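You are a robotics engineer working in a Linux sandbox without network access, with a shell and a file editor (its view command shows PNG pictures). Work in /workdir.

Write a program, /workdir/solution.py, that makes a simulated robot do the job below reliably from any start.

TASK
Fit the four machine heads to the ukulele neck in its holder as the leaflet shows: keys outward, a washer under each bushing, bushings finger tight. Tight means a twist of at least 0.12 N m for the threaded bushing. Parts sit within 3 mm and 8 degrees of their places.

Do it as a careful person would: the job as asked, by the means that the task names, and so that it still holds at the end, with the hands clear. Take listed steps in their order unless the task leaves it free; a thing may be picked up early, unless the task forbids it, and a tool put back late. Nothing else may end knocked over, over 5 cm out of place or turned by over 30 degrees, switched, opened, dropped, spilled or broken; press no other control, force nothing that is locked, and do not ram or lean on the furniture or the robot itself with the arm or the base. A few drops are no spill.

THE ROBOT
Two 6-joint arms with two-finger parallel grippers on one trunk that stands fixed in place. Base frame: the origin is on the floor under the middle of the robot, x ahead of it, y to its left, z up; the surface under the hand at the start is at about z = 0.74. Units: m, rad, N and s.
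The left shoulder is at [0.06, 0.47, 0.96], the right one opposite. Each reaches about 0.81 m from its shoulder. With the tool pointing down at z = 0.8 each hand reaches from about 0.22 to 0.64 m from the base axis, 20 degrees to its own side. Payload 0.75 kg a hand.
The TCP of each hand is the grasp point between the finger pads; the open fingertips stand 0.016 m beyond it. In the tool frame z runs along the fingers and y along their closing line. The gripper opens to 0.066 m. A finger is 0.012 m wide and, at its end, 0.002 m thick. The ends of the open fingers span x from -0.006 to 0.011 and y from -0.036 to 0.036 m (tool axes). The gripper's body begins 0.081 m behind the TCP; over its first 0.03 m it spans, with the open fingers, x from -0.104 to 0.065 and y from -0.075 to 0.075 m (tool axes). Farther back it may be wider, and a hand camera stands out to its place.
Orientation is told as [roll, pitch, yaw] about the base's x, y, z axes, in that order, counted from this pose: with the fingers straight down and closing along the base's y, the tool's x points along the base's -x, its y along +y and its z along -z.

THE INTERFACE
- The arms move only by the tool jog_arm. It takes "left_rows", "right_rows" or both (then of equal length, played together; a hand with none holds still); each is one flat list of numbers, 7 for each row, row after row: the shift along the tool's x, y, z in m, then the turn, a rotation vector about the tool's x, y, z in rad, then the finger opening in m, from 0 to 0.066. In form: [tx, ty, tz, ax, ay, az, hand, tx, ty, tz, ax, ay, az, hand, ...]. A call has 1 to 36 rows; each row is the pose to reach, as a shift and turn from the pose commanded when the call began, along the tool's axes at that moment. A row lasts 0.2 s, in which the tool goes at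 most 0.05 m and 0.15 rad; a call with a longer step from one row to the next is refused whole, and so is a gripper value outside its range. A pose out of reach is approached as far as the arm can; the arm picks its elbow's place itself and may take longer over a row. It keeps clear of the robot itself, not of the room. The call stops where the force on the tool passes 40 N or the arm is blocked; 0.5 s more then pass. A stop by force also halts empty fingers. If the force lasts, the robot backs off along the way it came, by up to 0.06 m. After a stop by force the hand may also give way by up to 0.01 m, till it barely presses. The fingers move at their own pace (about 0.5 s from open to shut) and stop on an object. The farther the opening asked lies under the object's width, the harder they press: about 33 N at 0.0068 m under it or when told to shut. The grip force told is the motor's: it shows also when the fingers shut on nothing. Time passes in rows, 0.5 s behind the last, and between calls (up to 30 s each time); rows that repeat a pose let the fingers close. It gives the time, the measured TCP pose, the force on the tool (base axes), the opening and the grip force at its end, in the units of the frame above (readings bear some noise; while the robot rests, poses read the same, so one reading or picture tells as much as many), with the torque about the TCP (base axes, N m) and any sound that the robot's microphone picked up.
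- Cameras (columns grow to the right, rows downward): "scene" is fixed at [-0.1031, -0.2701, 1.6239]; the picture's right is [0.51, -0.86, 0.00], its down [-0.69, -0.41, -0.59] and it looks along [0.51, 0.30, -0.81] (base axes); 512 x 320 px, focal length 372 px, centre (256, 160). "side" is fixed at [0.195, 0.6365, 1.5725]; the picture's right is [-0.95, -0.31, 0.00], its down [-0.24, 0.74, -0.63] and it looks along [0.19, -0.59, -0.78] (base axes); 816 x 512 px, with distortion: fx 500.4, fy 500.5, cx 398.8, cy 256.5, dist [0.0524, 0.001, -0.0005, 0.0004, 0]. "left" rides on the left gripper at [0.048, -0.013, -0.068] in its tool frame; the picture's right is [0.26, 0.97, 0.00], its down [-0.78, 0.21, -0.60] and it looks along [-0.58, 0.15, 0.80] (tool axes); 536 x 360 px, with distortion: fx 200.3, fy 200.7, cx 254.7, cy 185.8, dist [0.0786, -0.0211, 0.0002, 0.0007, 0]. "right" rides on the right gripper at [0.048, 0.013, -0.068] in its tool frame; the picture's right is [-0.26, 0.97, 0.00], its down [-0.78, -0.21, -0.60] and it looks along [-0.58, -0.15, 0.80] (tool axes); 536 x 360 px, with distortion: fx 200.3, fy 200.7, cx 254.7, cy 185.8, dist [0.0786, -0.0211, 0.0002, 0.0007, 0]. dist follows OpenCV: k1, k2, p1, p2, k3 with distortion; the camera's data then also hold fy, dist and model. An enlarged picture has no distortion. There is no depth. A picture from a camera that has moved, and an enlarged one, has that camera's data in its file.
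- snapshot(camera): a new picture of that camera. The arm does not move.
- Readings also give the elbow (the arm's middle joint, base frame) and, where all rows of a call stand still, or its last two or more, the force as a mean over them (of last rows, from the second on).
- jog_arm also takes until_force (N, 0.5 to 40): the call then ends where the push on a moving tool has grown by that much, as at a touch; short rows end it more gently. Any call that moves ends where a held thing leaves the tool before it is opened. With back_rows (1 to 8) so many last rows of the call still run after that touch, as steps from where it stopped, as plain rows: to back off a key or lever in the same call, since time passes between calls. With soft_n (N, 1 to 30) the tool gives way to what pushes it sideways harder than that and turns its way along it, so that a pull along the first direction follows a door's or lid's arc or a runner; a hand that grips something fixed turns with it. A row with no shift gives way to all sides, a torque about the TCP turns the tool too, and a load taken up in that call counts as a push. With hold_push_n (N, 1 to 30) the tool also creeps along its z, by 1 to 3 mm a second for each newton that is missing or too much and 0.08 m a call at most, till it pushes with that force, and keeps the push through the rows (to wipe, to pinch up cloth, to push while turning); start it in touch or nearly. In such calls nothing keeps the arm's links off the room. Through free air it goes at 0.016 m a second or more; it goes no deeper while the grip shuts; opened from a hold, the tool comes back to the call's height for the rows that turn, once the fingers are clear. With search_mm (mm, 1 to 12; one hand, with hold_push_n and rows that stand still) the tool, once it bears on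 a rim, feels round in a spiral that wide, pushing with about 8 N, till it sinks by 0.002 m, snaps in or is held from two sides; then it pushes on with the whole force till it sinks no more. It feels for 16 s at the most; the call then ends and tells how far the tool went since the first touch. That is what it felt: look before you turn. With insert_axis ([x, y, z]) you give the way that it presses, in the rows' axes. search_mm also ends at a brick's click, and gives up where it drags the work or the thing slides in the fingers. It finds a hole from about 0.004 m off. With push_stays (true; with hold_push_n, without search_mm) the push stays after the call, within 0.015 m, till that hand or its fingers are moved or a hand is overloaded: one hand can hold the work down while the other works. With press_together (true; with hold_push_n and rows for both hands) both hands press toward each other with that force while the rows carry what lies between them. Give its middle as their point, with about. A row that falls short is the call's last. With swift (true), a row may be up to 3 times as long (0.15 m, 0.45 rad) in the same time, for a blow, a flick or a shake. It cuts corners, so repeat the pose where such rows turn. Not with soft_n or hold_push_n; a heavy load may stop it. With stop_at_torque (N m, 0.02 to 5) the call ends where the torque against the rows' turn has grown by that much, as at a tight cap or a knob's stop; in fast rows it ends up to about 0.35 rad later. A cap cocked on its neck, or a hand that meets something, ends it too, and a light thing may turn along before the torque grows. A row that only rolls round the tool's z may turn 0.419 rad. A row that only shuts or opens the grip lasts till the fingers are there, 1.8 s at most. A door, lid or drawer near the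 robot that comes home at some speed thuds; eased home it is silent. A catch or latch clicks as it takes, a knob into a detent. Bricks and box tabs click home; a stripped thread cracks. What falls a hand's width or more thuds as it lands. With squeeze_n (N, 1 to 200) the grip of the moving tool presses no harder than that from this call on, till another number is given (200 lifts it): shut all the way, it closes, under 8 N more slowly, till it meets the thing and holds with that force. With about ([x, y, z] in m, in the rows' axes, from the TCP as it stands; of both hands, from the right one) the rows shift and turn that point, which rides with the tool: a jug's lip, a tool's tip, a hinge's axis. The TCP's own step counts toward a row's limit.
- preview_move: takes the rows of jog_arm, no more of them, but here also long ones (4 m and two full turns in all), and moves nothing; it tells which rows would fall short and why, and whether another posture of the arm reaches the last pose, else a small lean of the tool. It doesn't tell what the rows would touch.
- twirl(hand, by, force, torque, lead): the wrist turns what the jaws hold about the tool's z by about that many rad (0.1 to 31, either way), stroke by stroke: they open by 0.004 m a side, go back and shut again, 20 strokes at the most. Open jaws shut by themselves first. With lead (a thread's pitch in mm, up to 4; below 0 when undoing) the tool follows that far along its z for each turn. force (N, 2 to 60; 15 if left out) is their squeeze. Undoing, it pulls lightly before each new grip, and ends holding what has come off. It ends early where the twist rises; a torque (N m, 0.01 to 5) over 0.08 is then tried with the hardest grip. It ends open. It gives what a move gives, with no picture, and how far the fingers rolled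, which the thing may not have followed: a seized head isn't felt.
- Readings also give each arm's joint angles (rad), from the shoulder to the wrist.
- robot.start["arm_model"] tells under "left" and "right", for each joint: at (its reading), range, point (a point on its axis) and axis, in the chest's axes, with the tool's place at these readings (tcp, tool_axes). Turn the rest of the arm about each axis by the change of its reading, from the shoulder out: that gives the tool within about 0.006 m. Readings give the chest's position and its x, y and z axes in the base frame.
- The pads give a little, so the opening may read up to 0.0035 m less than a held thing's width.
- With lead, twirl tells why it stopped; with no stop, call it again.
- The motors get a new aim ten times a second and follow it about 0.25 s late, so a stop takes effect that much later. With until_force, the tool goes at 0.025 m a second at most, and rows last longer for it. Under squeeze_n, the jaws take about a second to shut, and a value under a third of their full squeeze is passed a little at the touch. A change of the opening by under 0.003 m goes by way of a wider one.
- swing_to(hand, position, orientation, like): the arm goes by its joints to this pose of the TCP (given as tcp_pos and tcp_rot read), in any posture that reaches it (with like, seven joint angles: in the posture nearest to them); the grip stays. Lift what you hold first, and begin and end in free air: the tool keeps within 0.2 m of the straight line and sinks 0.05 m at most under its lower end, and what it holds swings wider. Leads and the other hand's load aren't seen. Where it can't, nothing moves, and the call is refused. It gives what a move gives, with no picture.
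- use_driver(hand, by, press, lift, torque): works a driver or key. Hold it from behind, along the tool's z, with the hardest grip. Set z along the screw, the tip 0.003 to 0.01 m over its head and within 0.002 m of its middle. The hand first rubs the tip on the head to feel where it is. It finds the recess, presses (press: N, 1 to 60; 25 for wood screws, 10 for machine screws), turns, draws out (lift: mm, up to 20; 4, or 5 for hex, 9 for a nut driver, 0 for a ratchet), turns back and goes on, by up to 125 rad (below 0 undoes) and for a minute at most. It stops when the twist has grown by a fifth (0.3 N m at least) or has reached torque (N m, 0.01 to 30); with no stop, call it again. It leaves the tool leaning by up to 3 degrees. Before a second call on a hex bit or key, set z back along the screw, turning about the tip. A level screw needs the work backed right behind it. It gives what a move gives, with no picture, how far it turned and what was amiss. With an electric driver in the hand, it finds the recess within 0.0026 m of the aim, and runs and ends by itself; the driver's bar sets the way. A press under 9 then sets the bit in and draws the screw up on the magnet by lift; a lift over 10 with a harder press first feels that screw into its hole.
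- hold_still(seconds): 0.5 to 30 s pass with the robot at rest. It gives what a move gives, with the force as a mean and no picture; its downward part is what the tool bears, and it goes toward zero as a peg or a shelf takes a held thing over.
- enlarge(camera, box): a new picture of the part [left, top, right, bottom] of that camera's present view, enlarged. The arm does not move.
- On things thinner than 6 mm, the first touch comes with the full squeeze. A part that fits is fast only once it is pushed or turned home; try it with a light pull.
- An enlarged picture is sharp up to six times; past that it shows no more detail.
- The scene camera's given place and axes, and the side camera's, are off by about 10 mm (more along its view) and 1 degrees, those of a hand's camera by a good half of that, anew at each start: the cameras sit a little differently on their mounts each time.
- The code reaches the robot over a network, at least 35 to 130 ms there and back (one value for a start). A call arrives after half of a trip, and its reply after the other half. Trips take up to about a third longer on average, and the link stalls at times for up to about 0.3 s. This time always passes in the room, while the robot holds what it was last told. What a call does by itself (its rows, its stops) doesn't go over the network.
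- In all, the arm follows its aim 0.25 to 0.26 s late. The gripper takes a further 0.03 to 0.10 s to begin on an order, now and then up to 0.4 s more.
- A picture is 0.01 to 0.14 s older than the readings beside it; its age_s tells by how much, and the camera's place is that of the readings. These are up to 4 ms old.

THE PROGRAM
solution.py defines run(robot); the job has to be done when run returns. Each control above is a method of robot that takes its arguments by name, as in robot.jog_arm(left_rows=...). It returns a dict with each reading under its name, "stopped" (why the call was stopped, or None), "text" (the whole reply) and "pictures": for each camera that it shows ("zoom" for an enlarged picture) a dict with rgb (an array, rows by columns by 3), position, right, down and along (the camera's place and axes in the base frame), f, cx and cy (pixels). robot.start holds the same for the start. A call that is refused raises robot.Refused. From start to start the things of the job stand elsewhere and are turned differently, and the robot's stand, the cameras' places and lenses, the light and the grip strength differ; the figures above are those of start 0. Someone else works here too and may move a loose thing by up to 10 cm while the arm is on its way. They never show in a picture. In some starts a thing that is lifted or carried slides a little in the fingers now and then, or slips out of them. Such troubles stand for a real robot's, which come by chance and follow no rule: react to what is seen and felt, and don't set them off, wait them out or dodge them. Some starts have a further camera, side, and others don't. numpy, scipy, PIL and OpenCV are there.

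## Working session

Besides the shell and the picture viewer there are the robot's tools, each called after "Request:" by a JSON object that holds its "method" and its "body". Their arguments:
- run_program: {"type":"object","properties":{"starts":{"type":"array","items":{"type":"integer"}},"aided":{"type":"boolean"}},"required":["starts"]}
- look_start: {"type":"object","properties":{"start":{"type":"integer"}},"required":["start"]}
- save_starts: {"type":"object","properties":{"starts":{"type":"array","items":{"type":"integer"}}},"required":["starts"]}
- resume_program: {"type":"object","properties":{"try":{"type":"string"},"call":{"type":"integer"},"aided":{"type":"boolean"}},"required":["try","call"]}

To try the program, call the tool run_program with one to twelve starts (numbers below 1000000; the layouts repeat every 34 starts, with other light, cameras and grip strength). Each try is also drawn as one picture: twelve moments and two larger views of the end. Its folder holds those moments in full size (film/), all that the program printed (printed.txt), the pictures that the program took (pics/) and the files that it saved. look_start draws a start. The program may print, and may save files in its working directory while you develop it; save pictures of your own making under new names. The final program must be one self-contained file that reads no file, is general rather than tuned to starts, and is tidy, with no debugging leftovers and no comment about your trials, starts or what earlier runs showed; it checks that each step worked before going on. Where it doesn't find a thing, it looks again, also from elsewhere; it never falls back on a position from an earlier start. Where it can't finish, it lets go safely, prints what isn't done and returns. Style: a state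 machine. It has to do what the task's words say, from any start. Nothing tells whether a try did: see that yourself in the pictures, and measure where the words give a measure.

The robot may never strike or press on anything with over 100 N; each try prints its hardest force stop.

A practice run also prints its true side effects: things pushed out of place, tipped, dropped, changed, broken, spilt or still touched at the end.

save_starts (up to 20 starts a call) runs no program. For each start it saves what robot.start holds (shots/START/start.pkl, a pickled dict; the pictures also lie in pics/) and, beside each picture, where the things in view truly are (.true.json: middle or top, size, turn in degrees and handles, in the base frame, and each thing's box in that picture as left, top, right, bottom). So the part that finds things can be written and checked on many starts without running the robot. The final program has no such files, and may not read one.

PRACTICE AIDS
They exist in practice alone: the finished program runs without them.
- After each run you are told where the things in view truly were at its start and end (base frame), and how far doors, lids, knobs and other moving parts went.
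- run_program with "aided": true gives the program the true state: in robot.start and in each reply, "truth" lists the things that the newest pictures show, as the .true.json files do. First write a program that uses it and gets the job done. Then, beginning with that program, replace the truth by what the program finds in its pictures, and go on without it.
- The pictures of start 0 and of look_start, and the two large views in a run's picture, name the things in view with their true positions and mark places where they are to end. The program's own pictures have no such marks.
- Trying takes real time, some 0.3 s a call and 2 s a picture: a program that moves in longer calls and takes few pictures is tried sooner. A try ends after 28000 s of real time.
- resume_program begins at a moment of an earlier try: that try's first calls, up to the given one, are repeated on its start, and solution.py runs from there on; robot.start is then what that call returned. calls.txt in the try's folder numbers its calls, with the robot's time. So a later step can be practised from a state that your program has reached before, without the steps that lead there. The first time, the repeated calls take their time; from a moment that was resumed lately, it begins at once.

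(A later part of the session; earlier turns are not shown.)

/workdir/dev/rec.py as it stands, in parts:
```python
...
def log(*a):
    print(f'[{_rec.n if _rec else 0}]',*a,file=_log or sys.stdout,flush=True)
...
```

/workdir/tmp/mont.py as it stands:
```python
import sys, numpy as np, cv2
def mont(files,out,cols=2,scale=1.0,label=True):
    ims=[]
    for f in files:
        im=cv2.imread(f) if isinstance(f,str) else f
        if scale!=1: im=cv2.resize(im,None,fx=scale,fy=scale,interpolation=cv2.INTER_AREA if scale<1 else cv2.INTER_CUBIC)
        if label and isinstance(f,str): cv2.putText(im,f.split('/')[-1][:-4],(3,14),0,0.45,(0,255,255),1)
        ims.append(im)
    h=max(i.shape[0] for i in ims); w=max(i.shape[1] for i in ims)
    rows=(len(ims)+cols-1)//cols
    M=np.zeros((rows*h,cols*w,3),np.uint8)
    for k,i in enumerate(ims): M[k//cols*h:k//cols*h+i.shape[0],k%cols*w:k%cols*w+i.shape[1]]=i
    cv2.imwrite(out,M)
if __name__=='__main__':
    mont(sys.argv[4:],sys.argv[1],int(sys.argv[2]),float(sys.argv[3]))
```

```bash
cd /workdir && grep -v -E "hover|stroke|STATE| q 0|base merit|held to|release" runs/032_start0/log.txt | awk -F'[][]' '$2>239' | sed -E 's/ +/ /g; s/merit //; s/machine //' | cut -c1-170 | head -150
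```

```text
[240] fitted head 3 0.61 [-0.44 0.63 -0.37] lean 1.0 yaw 0.4
[240] PLAN neck left post 0 cost 0.3 from [293.76 167.41 751.76] lean 0 tilt 0 to [453.22 18.76 774.05] lean 0
[243] examine neck 0.95 len 1275 lean 0 [293.76 167.41 751.76] [-1.73 -0.71 -0.74] mm [-0.01 0.58 -0.18] deg 
[248] gap 0.0452 [ 0.38 -0.34 -0.06] mm [ 0.07 -0.22 -0.21] deg
[250] inhand neck 0.88 0.0452 [ 0.12 -0.13 0.72] mm [-0.21 -0.21 -0.07] deg
[253] inhand neck 0.87 0.0452 [0.08 0.04 0.08] mm [ 0.07 -0.05 0. ] deg
[256] neck 0.63 holder 0.63 off [ 0.81 -2.13 41.55] mm [-0.13 -0.06 -0. ] deg from guess [-0.61 -1.24 -2.38] mm [ 0.07 -0.1 0.17] deg
[262] neck 0.65 holder 0.68 off [ 0.43 0.25 40.71] mm [ 0.75 -0.29 -0.23] deg from guess [0.47 0.5 1.49] mm [ 0.52 -0.21 -0.15] deg
[267] neck 0.58 holder 0.69 off [-0.7 -0.19 39.3 ] mm [-0.06 -0.14 0.09] deg from guess [ 0.01 -0.22 0.09] mm [ 0.17 -0.02 -0.09] deg
[269] neck 0.60 holder 0.69 off [-0.27 1.56 29.16] mm [ 0.43 0.06 -0.04] deg from guess [-0.02 0.46 0.25] mm [ 0.08 -0.02 0.01] deg
[272] neck 0.59 holder 0.53 off [ 0.42 0.14 11.83] mm [-0.87 0.75 -0.03] deg from guess [0.34 0.52 1.23] mm [-0.93 0.54 0.02] deg
[276] neck 0.58 holder 0.69 off [ 0.04 -0.09 10.75] mm [-0.1 0.53 0.05] deg from guess [-0.05 0.27 -0.56] mm [-0.05 0.34 0.12] deg
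[278] neck 0.59 holder 0.62 off [0.8 0.37 0.21] mm [ 0.34 0.52 -0.19] deg from guess [ 0.13 -0.58 0.18] mm [ 0.16 0.21 -0.11] deg
[281] neck 0.57 holder 0.52 off [0.8 0.31 0.49] mm [ 0.12 0.34 -0.17] deg from guess [0.8 0.31 0.49] mm [ 0.12 0.34 -0.17] deg
[281] PLAN washer right post 0 cost 1.7 from [ 262.52 -133.16 758.71] lean 0 tilt 20 to [476.04 -8.39 788.05] lean 0
[285] examine washer 0.93 len 161 lean 0 [ 262.52 -133.16 758.71] [-0.61 0.83 -0.43] mm [-0.05 -0.02 -0.67] deg 
[289] gap 0.0199 [0.18 0.54 0.84] mm [-0.22 -0.02 0.21] deg
[291] inhand washer 0.87 0.0199 [ 0.11 0.09 -0.15] mm [-1.07 0.51 -1.58] deg
[294] inhand washer 0.76 0.0199 [ 0.13 -0.14 0. ] mm [-0.25 -0.19 -0.19] deg
[295] post 0.84 len 0.048 [0.33 0. 0.01]
[297] SUNK washer right 0 0 tilt 21 [-0.25 0.13 23.66] [ 0.08 0.39 13.36] in
[300] inhand washer 0.60 0.0199 [-0.28 0.24 -0.34] mm [ 0.04 0.51 -0.29] deg
[301] post 0.77 len 0.041 [ 0.24 -0.05 0.01]
[313] post 0.86 len 0.048 [ 0.05 -0.14 0. ]
[313] fitted washer 0 0.91 [-0.18 -0.01 0.08] lean 0.4 yaw 0.0
[313] PLAN washer right post 2 cost 3.5 from [ 262.2 -178.01 758.65] lean 0 tilt 30 to [476.4 45.61 788.05] lean 0
[316] examine washer 0.93 len 163 lean 0 [ 262.2 -178.01 758.65] [-0.5 0.47 -0.87] mm [ 0.02 0.05 -0.5 ] deg 
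[326] gap 0.0199 [ 0.03 -0. 0.63] mm [-0.31 -0.26 0.46] deg
[328] inhand washer 0.84 0.0199 [-0.15 0.22 0.21] mm [-1.26 0.39 -1.5 ] deg
[331] inhand washer 0.80 0.0199 [-0.28 0.27 -0.37] mm [ 0.05 0.21 -0.11] deg
[332] post 0.76 len 0.048 [ 0.22 -0.75 0. ]
[338] SUNK washer right 2 0 tilt 30 [ 0.4 0.2 22.44] [ 0.29 0.74 12.66] in
[341] inhand washer 0.57 0.0199 [-0.05 -0.02 -0.04] mm [-0.05 0.07 -0.14] deg
[342] post 0.68 len 0.042 [ 0.38 -0.6 0.01]
[347] post 0.84 len 0.048 [ 0.11 -1.02 0.01]
[347] fitted washer 2 0.89 [-0.12 -0.38 0.55] lean 0.4 yaw -0.0
[347] PLAN washer right post 1 cost 0.6 from [ 261.64 -268.06 758. ] lean 0 tilt 10 to [430.04 -8.09 788.05] lean 0
[350] examine washer 0.89 len 162 lean 0 [ 261.64 -268.06 758. ] [-0.54 0.57 -0.1 ] mm [ 0.04 -0.04 0.06] deg 
[355] gap 0.0199 [ 0.11 0.16 -0.16] mm [ 0.06 0.07 -0.42] deg
[357] inhand washer 0.85 0.0199 [ 0.26 -0.11 0.34] mm [ 0.75 -0.17 -0.79] deg
[360] inhand washer 0.81 0.0199 [ 0.13 -0.07 -0.31] mm [ 0.09 -0.18 -0.13] deg
[361] post 0.86 len 0.028 [-0.15 0.07 0. ]
[366] SUNK washer right 1 0 tilt 9 [ 0.21 0.56 22.99] [-0.57 -0.68 12.56] in
[369] inhand washer 0.47 0.0199 [ 0.08 0.01 -0.1 ] mm [ 0.16 -0.39 -0.21] deg
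[370] post 0.91 len 0.046 [0.03 0.33 0.01]
[379] post 0.89 len 0.048 [-0.22 0.08 -0. ]
[379] fitted washer 1 0.90 [-0.09 0.36 -0.51] lean 0.2 yaw -0.1
[379] PLAN washer right post 3 cost 2.3 from [ 261.86 -223.3 757.54] lean 0 tilt 20 to [430.4 45.91 788.05] lean 0
[382] examine washer 0.93 len 161 lean 0 [ 261.86 -223.3 757.54] [-0.51 0.81 0.35] mm [ 0.01 0.04 -0.38] deg 
[384] gap 0.0199 [0.51 0.2 0.43] mm [-0.03 0.01 -0.29] deg
[386] inhand washer 0.87 0.0199 [ 0.11 0.06 -0.08] mm [-1.29 0.25 -1.7 ] deg
[389] inhand washer 0.75 0.0199 [-0.05 0.05 -0.22] mm [-0.25 0.3 -0.5 ] deg
[390] post 0.87 len 0.046 [ 0.05 -0.37 0. ]
[396] SUNK washer right 3 0 tilt 20 [ 0.13 -0.02 23.09] [ 0.23 0.95 15.59] in
[399] inhand washer 0.55 0.0199 [-0.31 0.24 -0.35] mm [0.11 0.05 0.07] deg
[400] post 0.87 len 0.048 [-0.63 -0.74 -0.01]
[410] post 0.87 len 0.048 [-0.24 -1.01 -0. ]
[410] fitted washer 3 0.85 [-0.68 -0.54 0.11] lean 0.5 yaw -0.1
[415] post 0.94 len 0.048 [ 0.31 -0.14 0.01]
[415] fitted washer 0 0.89 [-0.26 -0.08 0.03] lean 0.3 yaw -0.0
[417] post 0.88 len 0.048 [ 0.45 -0.23 0.01]
[417] fitted washer 1 0.84 [-0.61 0.26 0.28] lean 0.4 yaw -0.1
[419] post 0.82 len 0.048 [ 0.21 -0.65 0.01]
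[419] fitted washer 2 0.82 [ 0.2 -0.07 0.31] lean 0.2 yaw 0.4
[421] post 0.81 len 0.048 [ 0.06 -0.87 0.01]
[421] fitted washer 3 0.78 [-0.74 -0.5 0.17] lean 0.3 yaw 0.3
[421] PLAN bushing right post 0 cost 1.4 from [379.19 -87.16 746.78] lean 0 tilt 20 to [476.04 -8.39 782.65] lean 0
[425] examine bushing 0.81 len 165 lean 0 [379.19 -87.16 746.78] [-0.28 0.96 -0.33] mm [-0.01 -0. -0.11] deg [(0, 0.81), (0, 0.8), (180, 0.36)]
[429] gap 0.016 [ 0.38 -0.53 -0.31] mm [-0.09 0.09 -0.04] deg
[431] inhand bushing 0.83 0.016 [-0.57 -0.13 -0.43] mm [-0.02 -0.23 -0.15] deg
[434] inhand bushing 0.79 0.016 [-0.09 0.03 -0.06] mm [0.01 0.25 0.13] deg
[435] post 0.75 len 0.048 [0.16 0.28 0.01]
[443] SUNK bushing right 0 0 tilt 21 [-0.22 -0.38 28.86] [ 2.84 3.11 25.53] BLOCKED
[450] SUNK bushing right 0 1 tilt 21 [-0.48 -0.4 28.97] [ 2.09 2.57 25.53] BLOCKED
[457] SUNK bushing right 0 2 tilt 20 [ 0.14 -0.24 28.34] [ 0.18 0.16 20.56] in
[462] post 0.39 len 0.048 [ 0.04 0.1 -0. ]
[462] fitted bushing 0 0.87 [0.17 0.02 5.75] lean 0.4 yaw -0.4
[462] SPANNER 0 right tilt 20.0 yaw 50.0 cost 0.6
[466] post 0.42 len 0.048 [-0.04 -0.22 -0.01]
[466] fitted bushing 0 0.84 [0.51 0.28 5.05] lean 0.8 yaw -0.1
[493] post 0.44 len 0.048 [0.21 0.33 0. ]
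[493] fitted bushing 0 0.77 [-0.29 -0.23 5.2 ] lean 0.2 yaw 0.2
[518] post 0.44 len 0.048 [0.54 0.07 0.01]
[518] fitted bushing 0 0.77 [-0.43 -0.34 4.16] lean 0.2 yaw 0.5
[544] post 0.50 len 0.048 [0.51 0.15 0.01]
[544] fitted bushing 0 0.84 [-0.52 -0.38 3.01] lean 0.1 yaw -0.2
[570] post 0.59 len 0.048 [ 0.68 -0.06 0.01]
[570] fitted bushing 0 0.87 [-0.51 -0.32 1.83] lean 0.1 yaw 0.2
[597] post 0.64 len 0.048 [1.06 0.46 0.02]
[597] fitted bushing 0 0.73 [-0.47 -0.36 0.71] lean 0.2 yaw -0.5
[610] post 0.68 len 0.048 [0.93 0.46 0.02]
[610] fitted bushing 0 0.75 [-0.3 -0.2 0.3] lean 0.4 yaw 7.8
[611] PLAN bushing right post 2 cost 3.3 from [ 551. -184.04 746.96] lean 0 tilt 30 to [476.4 45.61 782.65] lean 0
[614] examine bushing 0.82 len 162 lean 0 [ 551. -184.04 746.96] [-0.29 0.67 0.13] mm [ 0. -0.04 -0.19] deg [(0, 0.82), (0, 0.82)]
[619] gap 0.016 [-0.42 -0.97 -0.06] mm [ 0.37 0.29 -0.24] deg
[621] inhand bushing 0.83 0.016 [-0.37 -0.14 0.09] mm [-0.09 -0.31 -0.33] deg
[624] inhand bushing 0.80 0.016 [ 0.09 -0.03 -0.13] mm [-0.13 0.05 0.01] deg
[625] post 0.79 len 0.048 [ 0.97 -1.01 0.01]
[627] SUNK bushing right 2 0 tilt 29 [-0.03 -0.26 28.23] [-1.11 -1.01 16.96] in
[632] post 0.47 len 0.048 [ 0.47 -1.17 -0.01]
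[632] fitted bushing 2 0.83 [-0.14 -0.15 6.12] lean 0.1 yaw -0.1
[632] SPANNER 2 left tilt 14.999999999999998 yaw 310.0 cost 0.3
[637] post 0.53 len 0.048 [ 0.9 -0.69 0.01]
[637] fitted bushing 2 0.91 [-0.24 0.14 6.38] lean 0.2 yaw -0.0
[668] post 0.47 len 0.048 [ 0.98 -1.03 0.02]
[668] fitted bushing 2 0.80 [-0.48 0.33 5.51] lean 0.2 yaw 0.1
[696] post 0.43 len 0.048 [ 0.76 -0.83 0.01]
[696] fitted bushing 2 0.78 [-0.39 0.28 4.21] lean 0.1 yaw 0.1
[722] post 0.46 len 0.048 [ 0.88 -0.99 0.01]
[722] fitted bushing 2 0.80 [-0.53 0.35 3.18] lean 0.1 yaw 0.6
[749] post 0.53 len 0.048 [ 1.45 -1.53 0.03]
[749] fitted bushing 2 0.76 [-0.73 0.49 2.27] lean 0.2 yaw 0.4
[776] post 0.55 len 0.048 [ 0.7 -0.81 0.01]
[776] fitted bushing 2 0.82 [-0.37 0.19 0.67] lean 0.2 yaw -0.4
[789] post 0.56 len 0.048 [ 0.85 -1. 0.01]
[789] fitted bushing 2 0.76 [-0.33 0.17 0.38] lean 0.5 yaw -16.4
[790] PLAN bushing right post 1 cost 0.5 from [ 531.35 -235.63 746.96] lean 0 tilt 10 to [430.04 -8.09 782.65] lean 0
[794] examine bushing 0.83 len 161 lean 0 [ 531.35 -235.63 746.96] [-0.56 0.45 -0.1 ] mm [-0.02 0.01 -0.19] deg [(0, 0.83), (0, 0.83), (180, 0.37)]
[799] gap 0.016 [-0.23 1.37 0.27] mm [-0.56 0.34 0.24] deg
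[801] inhand bushing 0.87 0.016 [-0.74 -0.13 0.21] mm [-0.04 -0.13 -0.85] deg
[804] inhand bushing 0.87 0.016 [ 0.13 -0.05 -0.17] mm [-0.01 -0.07 -0.03] deg
[805] post 0.91 len 0.043 [ 0. -0.35 0. ]
[810] SUNK bushing right 1 0 tilt 10 [ 0.22 -0.35 29.08] [ 0.74 0.9 19.09] in
[815] post 0.48 len 0.048 [-0.08 -0.83 -0. ]
[815] fitted bushing 1 0.89 [-0.01 -0.04 5.71] lean 0.2 yaw 0.1
[815] SPANNER 1 right tilt 14.999999999999998 yaw 50.0 cost 0.3
[819] post 0.45 len 0.048 [ 0.09 -0.2 -0. ]
[819] fitted bushing 1 0.87 [-0.34 -0.26 6.72] lean 0.2 yaw -0.1
[848] post 0.44 len 0.048 [0.25 0.77 0.02]
[848] fitted bushing 1 0.82 [-0.81 -0.55 5.73] lean 0.2 yaw -0.3
[876] post 0.47 len 0.048 [0.12 0.48 0.01]
[876] fitted bushing 1 0.80 [-0.67 -0.4 4.4 ] lean 0.1 yaw 0.0
[903] post 0.50 len 0.048 [ 0.11 -0.01 0.01]
[903] fitted bushing 1 0.79 [-0.69 -0.46 3.22] lean 0.1 yaw -0.0
[928] post 0.54 len 0.048 [0.11 0.49 0.01]
[928] fitted bushing 1 0.81 [-0.57 -0.34 1.97] lean 0.3 yaw 0.0
[956] post 0.61 len 0.048 [0.07 0.12 0.01]
[956] fitted bushing 1 0.82 [-0.48 -0.3 0.76] lean 0.4 yaw 0.0
[969] post 0.65 len 0.048 [0.19 0.19 0.01]
[969] fitted bushing 1 0.83 [-0.5 -0.34 0.56] lean 0.4 yaw 6.5
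[970] PLAN bushing right post 3 cost 2.4 from [ 205.85 -115.6 746.68] lean 0 tilt 20 to [430.4 45.91 782.65] lean 0
[973] examine bushing 0.73 len 163 lean 0 [ 205.85 -115.6 746.68] [-0.02 1.02 -0.26] mm [ 0.02 0. -0.42] deg [(0, 0.73), (0, 0.73)]
[977] gap 0.016 [ 0.72 -0.23 -0.42] mm [-0.15 0.08 0.13] deg
[979] inhand bushing 0.87 0.016 [ 0.06 0.22 -0.38] mm [0.45 0.22 0.14] deg
[982] inhand bushing 0.76 0.016 [ 0.06 0.01 -0.19] mm [-0.19 -0.04 -0. ] deg
[983] post 0.81 len 0.048 [ 0.21 -0.9 0. ]
[989] SUNK bushing right 3 0 tilt 20 [ 0.28 -0.08 27.98] [ 0.68 2.64 25.69] BLOCKED
[1002] SUNK bushing right 3 1 tilt 20 [ 0.62 0.38 27.8 ] [ 2.34 2.31 25.77] BLOCKED
[1015] SUNK bushing right 3 2 tilt 21 [-0.1 -0.89 28.38] [ 1.89 3.31 25.75] BLOCKED
[1018] inhand bushing 0.71 0.016 [-0.05 0.1 -0.06] mm [ 0.06 0.07 -0.35] deg
```

```bash
cd /workdir && cat > tmp/L.sh <<'E'
#!/bin/bash
# L.sh run lo hi [exclude-regex] [include-regex]
grep -v -E "${4:-hover|stroke|STATE| q 0|base merit|held to|release}" /workdir/runs/$1/log.txt | grep -E "${5:-.}" | awk -F'[][]' -v a=$2 -v b=$3 '$2>=a && $2<=b' | sed -E 's/np.float(64|32)//g; s/ +/ /g; s/merit //; s/machine //; s/\[ /[/g; s/ \]/]/g' | cut -c1-${W:-170}
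E
chmod +x tmp/L.sh; for r in 032_start6 032_start11; do echo == $r; tmp/L.sh $r 100 9999 "hover|STATE" "neck|SETBACK|SOUND|stopped"; done;  tmp/L.sh 032_start0 590 611 "hover"
```

```text
== 032_start6
[110] STOCK [('neck', [276, 182, 754], 0), ('washer board', [276, -181, 749], 0), ('head', [419, -117, 765], 0), ('machine head', [513, -140, 766], 0), ('bushing', [473, 
[292] PLAN neck left post 0 cost 0.3 from [275.86 181.74 754.4] lean 0 tilt 0 to [456.38 18.37 774.62] lean 0
[295] examine neck 0.94 len 1354 lean 0 [275.86 181.74 754.4] [-0. 0.16 -1.35] mm [-0.04 0.02 -0.03] deg 
[304] inhand neck 0.87 0.0452 [-0.06 0.16 0.19] mm [-0.05 -0.12 0.04] deg
[304] PLAN neck left post 0 cost 0.4 held to [456.38 18.37 774.62] lean 0
[307] inhand neck 0.86 0.0452 [0.14 -0.05 0.09] mm [-0.06 -0.07 -0.02] deg
[310] neck 0.44 holder 0.70 off [1.95 0.57 44.35] mm [-0.24 -0.06 -0.01] deg from guess [1.14 0.51 1.18] mm [0.06 -0.04 -0.08] deg
[317] neck 0.48 holder 0.62 off [-1.18 -1.16 37.43] mm [-0.43 0.54 0.] deg from guess [-0.5 -0.91 -0.23] mm [-0.33 0. 0.23] deg
[319] neck 0.47 holder 0.67 off [0.54 -0.14 37.83] mm [0.03 -0.02 -0.09] deg from guess [0.1 0.07 0.14] mm [-0.02 -0.07 0.04] deg
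[321] neck 0.47 holder 0.66 off [1.34 1.44 30.39] mm [-0.13 -0.59 -0.12] deg from guess [-0.28 -0.16 -0.17] mm [-0.19 -0.27 -0.3] deg
[325] neck 0.43 holder 0.70 off [-0.32 0.72 11.4] mm [-0.23 -0.03 0.12] deg from guess [-0.29 0.06 0.52] mm [0.05 -0.03 -0.14] deg
[331] neck 0.41 holder 0.70 off [0.09 0.75 10.87] mm [0.01 0.14 0.23] deg from guess [-0.22 0.13 -0.13] mm [-0.03 -0.12 0.] deg
[333] neck 0.46 holder 0.68 off [1.01 0.45 5.52] mm [0.25 -1.3 -0.22] deg from guess [0.3 0.1 2.69] mm [0.14 -1.03 -0.04] deg
[333] SETBACK the neck catches on the heads
[335] inhand neck 0.85 0.0452 [-0.03 0.15 -0.89] mm [0.33 0.5 0.28] deg
[336] PLAN neck left post 0 cost 0.3 held to [456.38 18.37 774.62] lean 0
[340] inhand neck 0.85 0.0452 [0.08 0.07 -0.] mm [0. -0.02 0.02] deg
[343] neck 0.44 holder 0.65 off [0.82 0.61 45.33] mm [-0.12 0.14 -0.02] deg from guess [-0. -1.21 -1.11] mm [-0.26 0.24 -0.09] deg
[345] neck 0.43 holder 0.66 off [0.74 0.61 40.06] mm [0.02 -0.08 0.02] deg from guess [0.98 0.27 2.55] mm [0.18 -0.3 -0.04] deg
[349] neck 0.48 holder 0.63 off [-0.58 0.46 36.92] mm [0.08 -0.38 -0.26] deg from guess [-0.56 0.53 -0.19] mm [-0.45 -0.23 0.15] deg
[351] neck 0.46 holder 0.67 off [-0.17 1.52 28.97] mm [-0.09 -0.25 -0.01] deg from guess [0.16 -0.07 0.27] mm [-0.05 -0.25 -0.26] deg
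[357] neck 0.41 holder 0.69 off [0.11 -0.02 12.79] mm [-0.22 -0.75 -0.01] deg from guess [-0.46 0.07 0.13] mm [0.09 -0.28 -0.21] deg
[361] neck 0.40 holder 0.67 off [-0.42 -0.31 11.94] mm [-0.21 -0.04 0.24] deg from guess [-0.11 0.05 0.27] mm [-0.11 0.11 0.09] deg
[363] neck 0.43 holder 0.68 off [0.61 0.32 3.06] mm [0.36 0.03 -0.11] deg from guess [0.49 0.39 0.07] mm [0.16 0.15 0.09] deg
[366] neck 0.43 holder 0.67 off [0.39 0.12 0.57] mm [-0.32 -0.36 -0.1] deg from guess [0.39 0.12 0.57] mm [-0.32 -0.36 -0.1] deg
[537] SETBACK the bushing is no longer there
[1189] SETBACK the bushing is no longer there
[1302] SETBACK no bushing was found
[1418] SETBACK no bushing was found
[1500] SETBACK no bushing can be taken to its place
[1501] SETBACK no bushing can be taken to its place
== 032_start11
[112] STOCK [('washer board', [261, -221, 749], 0), ('neck', [268, 135, 753], 1), ('head', [405, -166, 766], 0), ('machine head', [488, -140, 765], 0), ('bushing', [413, 
[215] PLAN neck left post 0 cost 0.4 from [268.5 135.32 753.1] lean 1 tilt 1 to [454.32 19.9 774.48] lean 0
[218] examine neck 0.93 len 1312 lean 0 [268.5 135.32 753.1] [0.13 0.14 0.1] mm [-0.27 -0.02 -0.09] deg 
[225] inhand neck 0.88 0.0454 [0.18 -0.09 0.98] mm [-0.25 -0.5 -0.02] deg
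[225] PLAN neck left post 0 cost 0.4 held to [454.32 19.9 774.48] lean 0
[228] inhand neck 0.88 0.0454 [0.04 0.09 0.05] mm [0.01 -0.04 0.02] deg
[231] neck 0.44 holder 0.59 off [1.39 -1.92 43.88] mm [-0.36 -0.45 -0.26] deg from guess [0.97 -1.43 0.46] mm [0.02 -0.32 -0.23] deg
[234] neck 0.45 holder 0.61 off [0.41 0.54 39.21] mm [0.41 0.29 -0.26] deg from guess [0.09 0.21 1.03] mm [0.14 -0.13 -0.09] deg
[239] neck 0.46 holder 0.64 off [-0.47 -0.15 37.28] mm [0.01 -0.28 -0.07] deg from guess [0.16 0.15 0.02] mm [-0.31 0.11 0.17] deg
[241] neck 0.46 holder 0.66 off [-1.55 0.16 30.32] mm [-0.48 -0.99 -0.02] deg from guess [0.28 -0.13 2.96] mm [-0.19 -1.2 -0.15] deg
[246] neck 0.41 holder 0.63 off [-0.53 0.51 11.74] mm [-0.18 -0.46 0.06] deg from guess [-0.34 -0.12 0.74] mm [0.21 -0.38 -0.25] deg
[249] neck 0.43 holder 0.60 off [-0.4 0.56 12.75] mm [-0.2 -0.19 0.04] deg from guess [-0.22 0.03 -0.12] mm [0.11 -0.15 -0.1] deg
[251] neck 0.40 holder 0.61 off [0.7 1.24 6.71] mm [0.1 -1.58 -0.07] deg from guess [0.03 -0.16 3.95] mm [-0.21 -1.36 0.11] deg
[251] SETBACK the neck catches on the heads
[253] inhand neck 0.91 0.0454 [-0.35 0.89 -1.13] mm [0.17 0.68 0.35] deg
[254] PLAN neck left post 0 cost 0.5 held to [454.32 19.9 774.48] lean 0
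[258] inhand neck 0.90 0.0454 [0.02 0. 0.16] mm [-0.01 -0.05 0.] deg
[261] neck 0.44 holder 0.67 off [1.88 0.22 45.68] mm [0.06 -0.3 -0.02] deg from guess [0.29 -1.49 -0.59] mm [-0.07 -0.05 -0.] deg
[265] neck 0.47 holder 0.63 off [0.75 -0.18 40.39] mm [0.16 -0.1 -0.13] deg from guess [0.96 0.29 1.97] mm [0.23 -0.04 -0.12] deg
[274] neck 0.47 holder 0.68 off [0.33 -0.42 38.52] mm [-0.19 -0.56 0.05] deg from guess [0.14 -0.13 0.33] mm [0.11 -0.32 -0.04] deg
[276] neck 0.48 holder 0.65 off [-0.07 -0.92 27.7] mm [-0.22 -0.09 -0.29] deg from guess [-0.21 -0. 0.35] mm [-0.32 -0.37 -0.14] deg
[280] neck 0.45 holder 0.58 off [0.29 0.17 11.68] mm [0.16 -0.13 -0.39] deg from guess [-0.32 0.41 0.34] mm [-0.1 -0.25 -0.13] deg
[284] neck 0.45 holder 0.59 off [0.27 0.07 12.39] mm [-0.02 -0.19 -0.27] deg from guess [0.14 -0.22 0.19] mm [-0.12 -0.24 -0.01] deg
[286] neck 0.43 holder 0.59 off [-0.18 0.61 2.3] mm [0.35 -0.25 0.05] deg from guess [-0.36 0.72 2.1] mm [0.13 -0.24 0.32] deg
[289] neck 0.40 holder 0.62 off [0.41 -0.58 1.35] mm [0.21 -0.57 -0.4] deg from guess [0.41 -0.58 1.35] mm [0.21 -0.57 -0.4] deg
[590] stroke gap 16.4 torque 0.0 [0.16 0.67 0.82] 
[591] stroke gap 16.4 torque 0.06 [0.21 0.77 0.72] 
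[593] stroke gap 16.4 torque 0.0 [0.81 1.11 -0.25] 
[594] stroke gap 16.4 torque 0.08 [0.77 0.17 -0.15] 
[596] base 0.43 len 0.12 [0.58 -0.81 -0.18] mm [0.01 -0. -0.15] deg
[597] post 0.64 len 0.048 [1.06 0.46 0.02]
[597] fitted bushing 0 0.73 [-0.47 -0.36 0.71] lean 0.2 yaw -0.5
[601] stroke gap 16.4 torque -0.04 [-0.03 0.04 -0.57] 
[602] stroke gap 16.4 torque -0.04 [-0.22 0.23 -0.71] 
[604] stroke gap 16.4 torque 0.09 [0.45 0.83 0.59] 
[605] stroke gap 17.2 torque 0.23 [0.52 0.45 0.8] 
[607] stroke gap 18.3 torque 0.03 [-0.17 0.07 -0.33] 
[609] base 0.42 len 0.13 [0.52 -0.89 -0.17] mm [-0. -0.06 -0.07] deg
[610] post 0.68 len 0.048 [0.93 0.46 0.02]
[610] fitted bushing 0 0.75 [-0.3 -0.2 0.3] lean 0.4 yaw 7.8
[611] STATE CHOOSE time 982.1 cpu 82
[611] PLAN bushing right post 2 cost 3.3 from [551. -184.04 746.96] lean 0 tilt 30 to [476.4 45.61 782.65] lean 0
[611] STATE PICK time 982.1 cpu 82
```

```bash
cd /workdir && W=900 tmp/L.sh 032_start6 100 112 "xx" STOCK; W=220 tmp/L.sh 032_start6 500 1502 "hover|STATE" "examine|SETBACK|STOCK|PLAN" | grep -v -E "bushing 0\.[123]|held to" | head -60
```

```text
[110] STOCK [('neck', [276, 182, 754], 0), ('washer board', [276, -181, 749], 0), ('head', [419, -117, 765], 0), ('machine head', [513, -140, 766], 0), ('bushing', [473, -200, 747], 0), ('washer', [248, -201, 759], 0), ('washer', [242, -245, 759], 0), ('washer', [258, -111, 759], 0), ('washer', [253, -156, 759], 0), ('machine head', [375, -280, 765], 0), ('bushing', [357, 133, 747], 0), ('machine head', [283, 336, 795], 90), ('machine head', [634, -208, 766], 0), ('bushing', [564, -217, 748], 0), ('bushing', [655, -271, 747], 0), ('machine head', [562, -362, 755], 90)]
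[533] PLAN bushing right post 0 cost 1.7 from [473.11 -199.51 747.19] lean 0 tilt 20 to [479.22 -8.77 783.22] lean 0
[537] examine bushing 0.02 len 164 lean 0 [473.11 -199.51 747.19] [-0.57 -0.47 -0.03] mm [-0. 0. 6.4] deg [(0, 0.02)]
[537] SETBACK the bushing is no longer there
[562] examine washer board 0.93 len 1133 lean 0 [275.06 -181.6 748.51] [0.24 0.14 -0.19] mm [0.09 0.08 0.13] deg 
[570] examine bushing 0.87 len 144 lean 0 [357.87 133.99 747.32] [-0.02 0.38 -0.12] mm [0.03 -0. 0.33] deg [(0, 0.87), (0, 0.87)]
[580] examine bushing 0.74 len 166 lean 0 [564.16 -215.68 747.31] [0.07 -0.88 -0.05] mm [0.03 0.01 9.74] deg [(0, 0.74), (0, 0.73)]
[581] examine bushing 0.45 len 178 lean 90 [545.58 -336.78 749.1] [-7.82 0.03 -1.01] mm [-0.03 -7.7 0.03] deg [(90, 0.35), (90, 0.45)]
[591] examine bushing 0.82 len 160 lean 0 [655.36 -271.13 747.32] [-0.22 0.13 0.15] mm [0.02 0.01 -0.32] deg [(0, 0.82), (0, 0.82)]
[602] STOCK [('washer board', [275, -182, 748], 0), ('bushing', [358, 134, 747], 0), ('bushing', [565, -216, 747], 0), ('bushing', [537, -337, 749], 90), ('bushing', [655, -271, 747], 0)]
[602] PLAN bushing right post 0 cost 2.3 from [564.76 -216.33 747.26] lean 0 tilt 20 to [479.22 -8.77 783.22] lean 0
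[606] examine bushing 0.86 len 145 lean 0 [564.76 -216.33 747.26] [-0.86 -0.88 -0.21] mm [0.01 -0. -0.09] deg [(0, 0.86), (0, 0.85), (180, 0.37), (90, 0.4)]
[790] PLAN bushing left post 2 cost 1.1 from [357.63 134.27 747.2] lean 0 tilt 10 to [479.55 45.23 783.22] lean 0
[794] examine bushing 0.88 len 161 lean 0 [357.63 134.27 747.2] [-0.14 -0.31 -0.32] mm [0.03 -0.01 0.14] deg [(0, 0.88), (0, 0.88), (180, 0.42)]
[986] PLAN bushing right post 1 cost 3.2 from [655.11 -271.15 747.47] lean 0 tilt 30 to [433.22 -8.49 783.22] lean 0
[990] examine bushing 0.80 len 150 lean 0 [655.11 -271.15 747.47] [0.23 -0.91 -0.25] mm [0.01 0.04 -0.05] deg [(0, 0.8), (0, 0.8), (180, 0.4)]
[1185] PLAN bushing right post 3 cost 13.9 from [536.78 -336.77 749.06] lean 90 tilt 45 to [433.55 45.51 783.22] lean 0
[1189] SETBACK the bushing is no longer there
[1208] examine washer board 0.93 len 1142 lean 0 [274.93 -181.36 748.89] [0.25 0.16 -0.19] mm [0.06 0.11 0.18] deg 
[1253] examine head 0.22 len 356 lean 90 [430.68 -360.14 755.37] [0.22 0.03 -0.06] mm [-0.02 0.04 -0.] deg 
[1254] examine head 0.41 len 337 lean 90 [449.5 -358.38 769.12] [0.04 -0.49 0.18] mm [-1.99 -0.09 -0.03] deg 
[1257] examine head 0.34 len 364 lean 90 [376.53 -361.8 769.13] [3.01 -3.02 -0.44] mm [-2.14 -2.22 -90.03] deg 
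[1260] examine head 0.35 len 409 lean 90 [270.89 -381.08 755.41] [-0.28 0.06 0.49] mm [0.02 0.36 -0.01] deg 
[1261] examine head 0.27 len 395 lean 90 [264.04 -364.38 755.32] [0.47 -0.02 0.68] mm [0.01 -0.21 0.01] deg 
[1276] examine head 0.40 len 375 lean 90 [446.36 367.22 814.06] [1.46 -2.82 -1.81] mm [0.2 0. 89.94] deg 
[1277] examine head 0.32 len 307 lean 90 [431.43 344.84 828.05] [1.88 10.86 13.21] mm [-124.61 124.57 5.74] deg 
[1278] examine head 0.26 len 368 lean 0 [452.17 344.12 824.52] [-1.92 -0.37 -0.06] mm [-0.04 -0.04 -0.68] deg 
[1279] examine head 0.35 len 293 lean 90 [446.76 357.98 813.11] [-0.54 0.08 -0.16] mm [0.02 0.55 -0.01] deg 
[1295] examine head 0.25 len 327 lean 90 [573. -354.68 769.15] [0.02 -0.44 0.06] mm [-0.77 0.09 -0.] deg 
[1302] STOCK [('washer board', [275, -182, 749], 0), ('head', [449, -359, 769], 90), ('machine head', [431, 369, 828], 90)]
[1302] SETBACK no bushing was found
[1319] examine washer board 0.93 len 1124 lean 0 [274.77 -181.82 748.68] [0.26 0.15 -0.2] mm [-0.01 0.01 0.18] deg 
[1354] examine head 0.36 len 331 lean 90 [611.72 -357.74 769.12] [3.03 16.21 0.84] mm [5.74 -5.85 89.86] deg 
[1357] examine head 0.31 len 378 lean 90 [537.09 -364.55 755.32] [1.21 0.07 -0.18] mm [-0.03 -0.92 -0.] deg 
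[1367] examine head 0.28 len 285 lean 90 [603.42 -352.5 755.27] [0.58 0.01 -1.55] mm [-0.07 -0.77 -0.01] deg 
[1380] examine head 0.37 len 307 lean 138 [456.66 254.77 814.37] [19.69 24.05 11.75] mm [-41.86 104.5 -102.75] deg 
[1381] examine head 0.34 len 261 lean 90 [456.81 255.31 813.29] [0.13 0.02 0.45] mm [-0.03 -0.92 0.01] deg 
[1383] examine head 0.27 len 371 lean 90 [455.68 237.75 826.92] [-0.02 -0.47 0.01] mm [0.06 0.15 -0.02] deg 
[1384] examine bushing 0.40 len 178 lean 90 [440.76 102.76 806.97] [0.8 -1.06 0.56] mm [0. 2.02 0.03] deg [(90, 0.4), (90, 0.38), (90, 0.4)]
[1386] examine head 0.25 len 293 lean 138 [459.87 108.97 808.42] [0.07 0.71 -0.07] mm [0.32 -0.02 0.37] deg 
[1402] examine head 0.34 len 355 lean 90 [441.92 363.67 826.98] [-0.1 0.33 0.93] mm [0.62 0.01 0.03] deg 
[1418] STOCK [('washer board', [275, -182, 748], 0), ('head', [582, -358, 755], 90), ('machine head', [443, 262, 809], 138)]
[1418] SETBACK no bushing was found
[1436] examine washer board 0.93 len 1078 lean 0 [274.95 -181.42 748.68] [0.27 0.21 -0.25] mm [0.01 0.05 0.2] deg 
[1471] examine head 0.35 len 395 lean 90 [620.67 -350.05 755.31] [-3.74 0.02 -0.6] mm [-0.09 -0.78 -0.] deg 
[1497] examine head 0.35 len 308 lean 138 [438.84 343.95 808.26] [1.69 0.22 -1.49] mm [-0.07 0.09 -0.16] deg 
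[1499] examine head 0.37 len 291 lean 138 [432.12 368.39 826.67] [28.27 -0.72 19.46] mm [-45.33 -96.33 101.75] deg 
[1500] examine bushing 0.42 len 179 lean 90 [435.65 350.35 807.03] [-0.76 0.02 -0.04] mm [-0.08 5.17 -0.02] deg [(90, 0.42), (90, 0.36)]
[1500] STOCK [('washer board', [275, -182, 748], 0), ('head', [437, 374, 808], 138), ('bushing', [436, 350, 807], 90)]
[1500] SETBACK no bushing can be taken to its place
[1501] SETBACK no bushing can be taken to its place
```

```bash
cd /workdir && W=220 tmp/L.sh 032_start6 537 602 "hover|STATE" "tile|candidate|examine" | head -40;  W=220 tmp/L.sh 032_start6 1190 1302 "hover|STATE" "tile" | head -24; ls runs/032_start6 | grep -E "v(53|57|58|12[12])" | tr '\n' ' '
```

```text
[537] examine bushing 0.02 len 164 lean 0 [473.11 -199.51 747.19] [-0.57 -0.47 -0.03] mm [-0. 0. 6.4] deg [(0, 0.02)]
[561] candidate washer board 0.78 lean 0
[562] examine washer board 0.93 len 1133 lean 0 [275.06 -181.6 748.51] [0.24 0.14 -0.19] mm [0.09 0.08 0.13] deg 
[564] tile [0.35 -0.08 0.74] right 402 115 851
[566] tile [0.24 0.03 0.74] right 398 84 736
[569] tile [0.37 0.19 0.74] left 401 84 652
[569] candidate bushing 0.68 lean 0
[570] examine bushing 0.87 len 144 lean 0 [357.87 133.99 747.32] [-0.02 0.38 -0.12] mm [0.03 -0. 0.33] deg [(0, 0.87), (0, 0.87)]
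[572] tile [0.24 0.25 0.74] left 403 50 568
[574] tile [0.55 0.18 0.74] left 398 104 518
[577] tile [0.54 -0.05 0.74] right 382 76 414
[579] tile [0.51 -0.29 0.74] right 404 91 338
[579] candidate bushing 0.55 lean 0
[580] examine bushing 0.74 len 166 lean 0 [564.16 -215.68 747.31] [0.07 -0.88 -0.05] mm [0.03 0.01 9.74] deg [(0, 0.74), (0, 0.73)]
[580] candidate bushing 0.42 lean 90
[581] examine bushing 0.45 len 178 lean 90 [545.58 -336.78 749.1] [-7.82 0.03 -1.01] mm [-0.03 -7.7 0.03] deg [(90, 0.35), (90, 0.45)]
[583] tile [0.37 -0.31 0.74] right 402 57 247
[585] tile [0.24 -0.28 0.74] right 397 70 190
[585] candidate bushing 0.38 lean 90
[586] examine bushing 0.25 len 179 lean 90 [349.75 -334.64 749.11] [0.74 -0.03 0.25] mm [-0.05 -2.04 -0.01] deg [(90, 0.25)]
[588] tile [0.22 -0.13 0.74] right 394 7 120
[590] tile [0.69 -0.28 0.74] right 394 95 113
[590] candidate bushing 0.52 lean 0
[591] examine bushing 0.82 len 160 lean 0 [655.36 -271.13 747.32] [-0.22 0.13 0.15] mm [0.02 0.01 -0.32] deg [(0, 0.82), (0, 0.82)]
[593] tile [0.75 -0.15 0.74] right 375 2 18
[595] tile [0.65 -0.14 0.74] right 412 1 16
[597] tile [0.61 0.08 0.74] right 401 1 15
[600] tile [0.71 0.31 0.74] left 385 12 14
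[602] tile [0.5 0.32 0.74] left 398 2 2
[1210] tile [0.35 -0.08 0.74] right 420 107 851
[1212] tile [0.24 0.03 0.74] right 417 82 744
[1215] tile [0.37 0.17 0.74] left 418 78 662
[1217] tile [0.24 0.25 0.74] left 433 55 584
[1219] tile [0.39 0.32 0.74] left 433 5 529
[1221] tile [0.55 0.22 0.74] left 416 97 524
[1224] tile [0.55 -0.01 0.74] right 375 70 427
[1226] tile [0.41 0.05 0.74] right 394 3 357
[1228] tile [0.53 -0.25 0.74] right 420 105 354
[1230] tile [0.39 -0.3 0.74] right 417 56 249
[1232] tile [0.25 -0.29 0.74] right 423 76 193
[1234] tile [0.23 -0.13 0.74] right 417 11 117
[1236] tile [0.45 -0.18 0.74] right 420 1 106
[1239] tile [0.69 -0.28 0.74] right 394 92 105
[1241] tile [0.77 -0.15 0.74] right 385 2 13
[1244] tile [0.72 0.31 0.74] left 377 11 11
[1247] tile [0.39 -0.08 0.74] right 388 127 1203
[1250] tile [0.25 -0.18 0.74] right 390 113 1076
[1252] tile [0.43 -0.33 0.74] right 394 111 963
[1256] tile [0.29 -0.4 0.74] right 389 51 852
[1259] tile [0.2 -0.39 0.74] right 405 16 801
[1263] tile [0.25 0.07 0.74] right 390 94 785
[1266] tile [0.43 0.18 0.74] left 384 122 691
[1271] tile [0.29 0.31 0.74] left 381 84 569
v1210_tile.jpg v1212_tile.jpg v1215_tile.jpg v1217_tile.jpg v1219_tile.jpg v1221_tile.jpg v1224_tile.jpg v1226_tile.jpg v1228_tile.jpg v530_base.jpg v531_fitted.jpg v531_post.jpg v532_base.jpg v533_fitted.jpg v533_post.jpg v537_examine.jpg v570_examine.jpg v572_tile.jpg v574_tile.jpg v577_tile.jpg v579_tile.jpg v580_examine.jpg v581_examine.jpg v583_tile.jpg v585_tile.jpg v586_examine.jpg v588_tile.jpg 
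```

```bash
cd /workdir/runs/032_start6 && python3 ../../tmp/mont.py ../../tmp/m.png 3 1.0 v577_tile.jpg v579_tile.jpg v595_tile.jpg v1228_tile.jpg v1236_tile.jpg v581_examine.jpg v1254_examine.jpg v1276_examine.jpg v1500_examine.jpg
```

```text
(no output)
```

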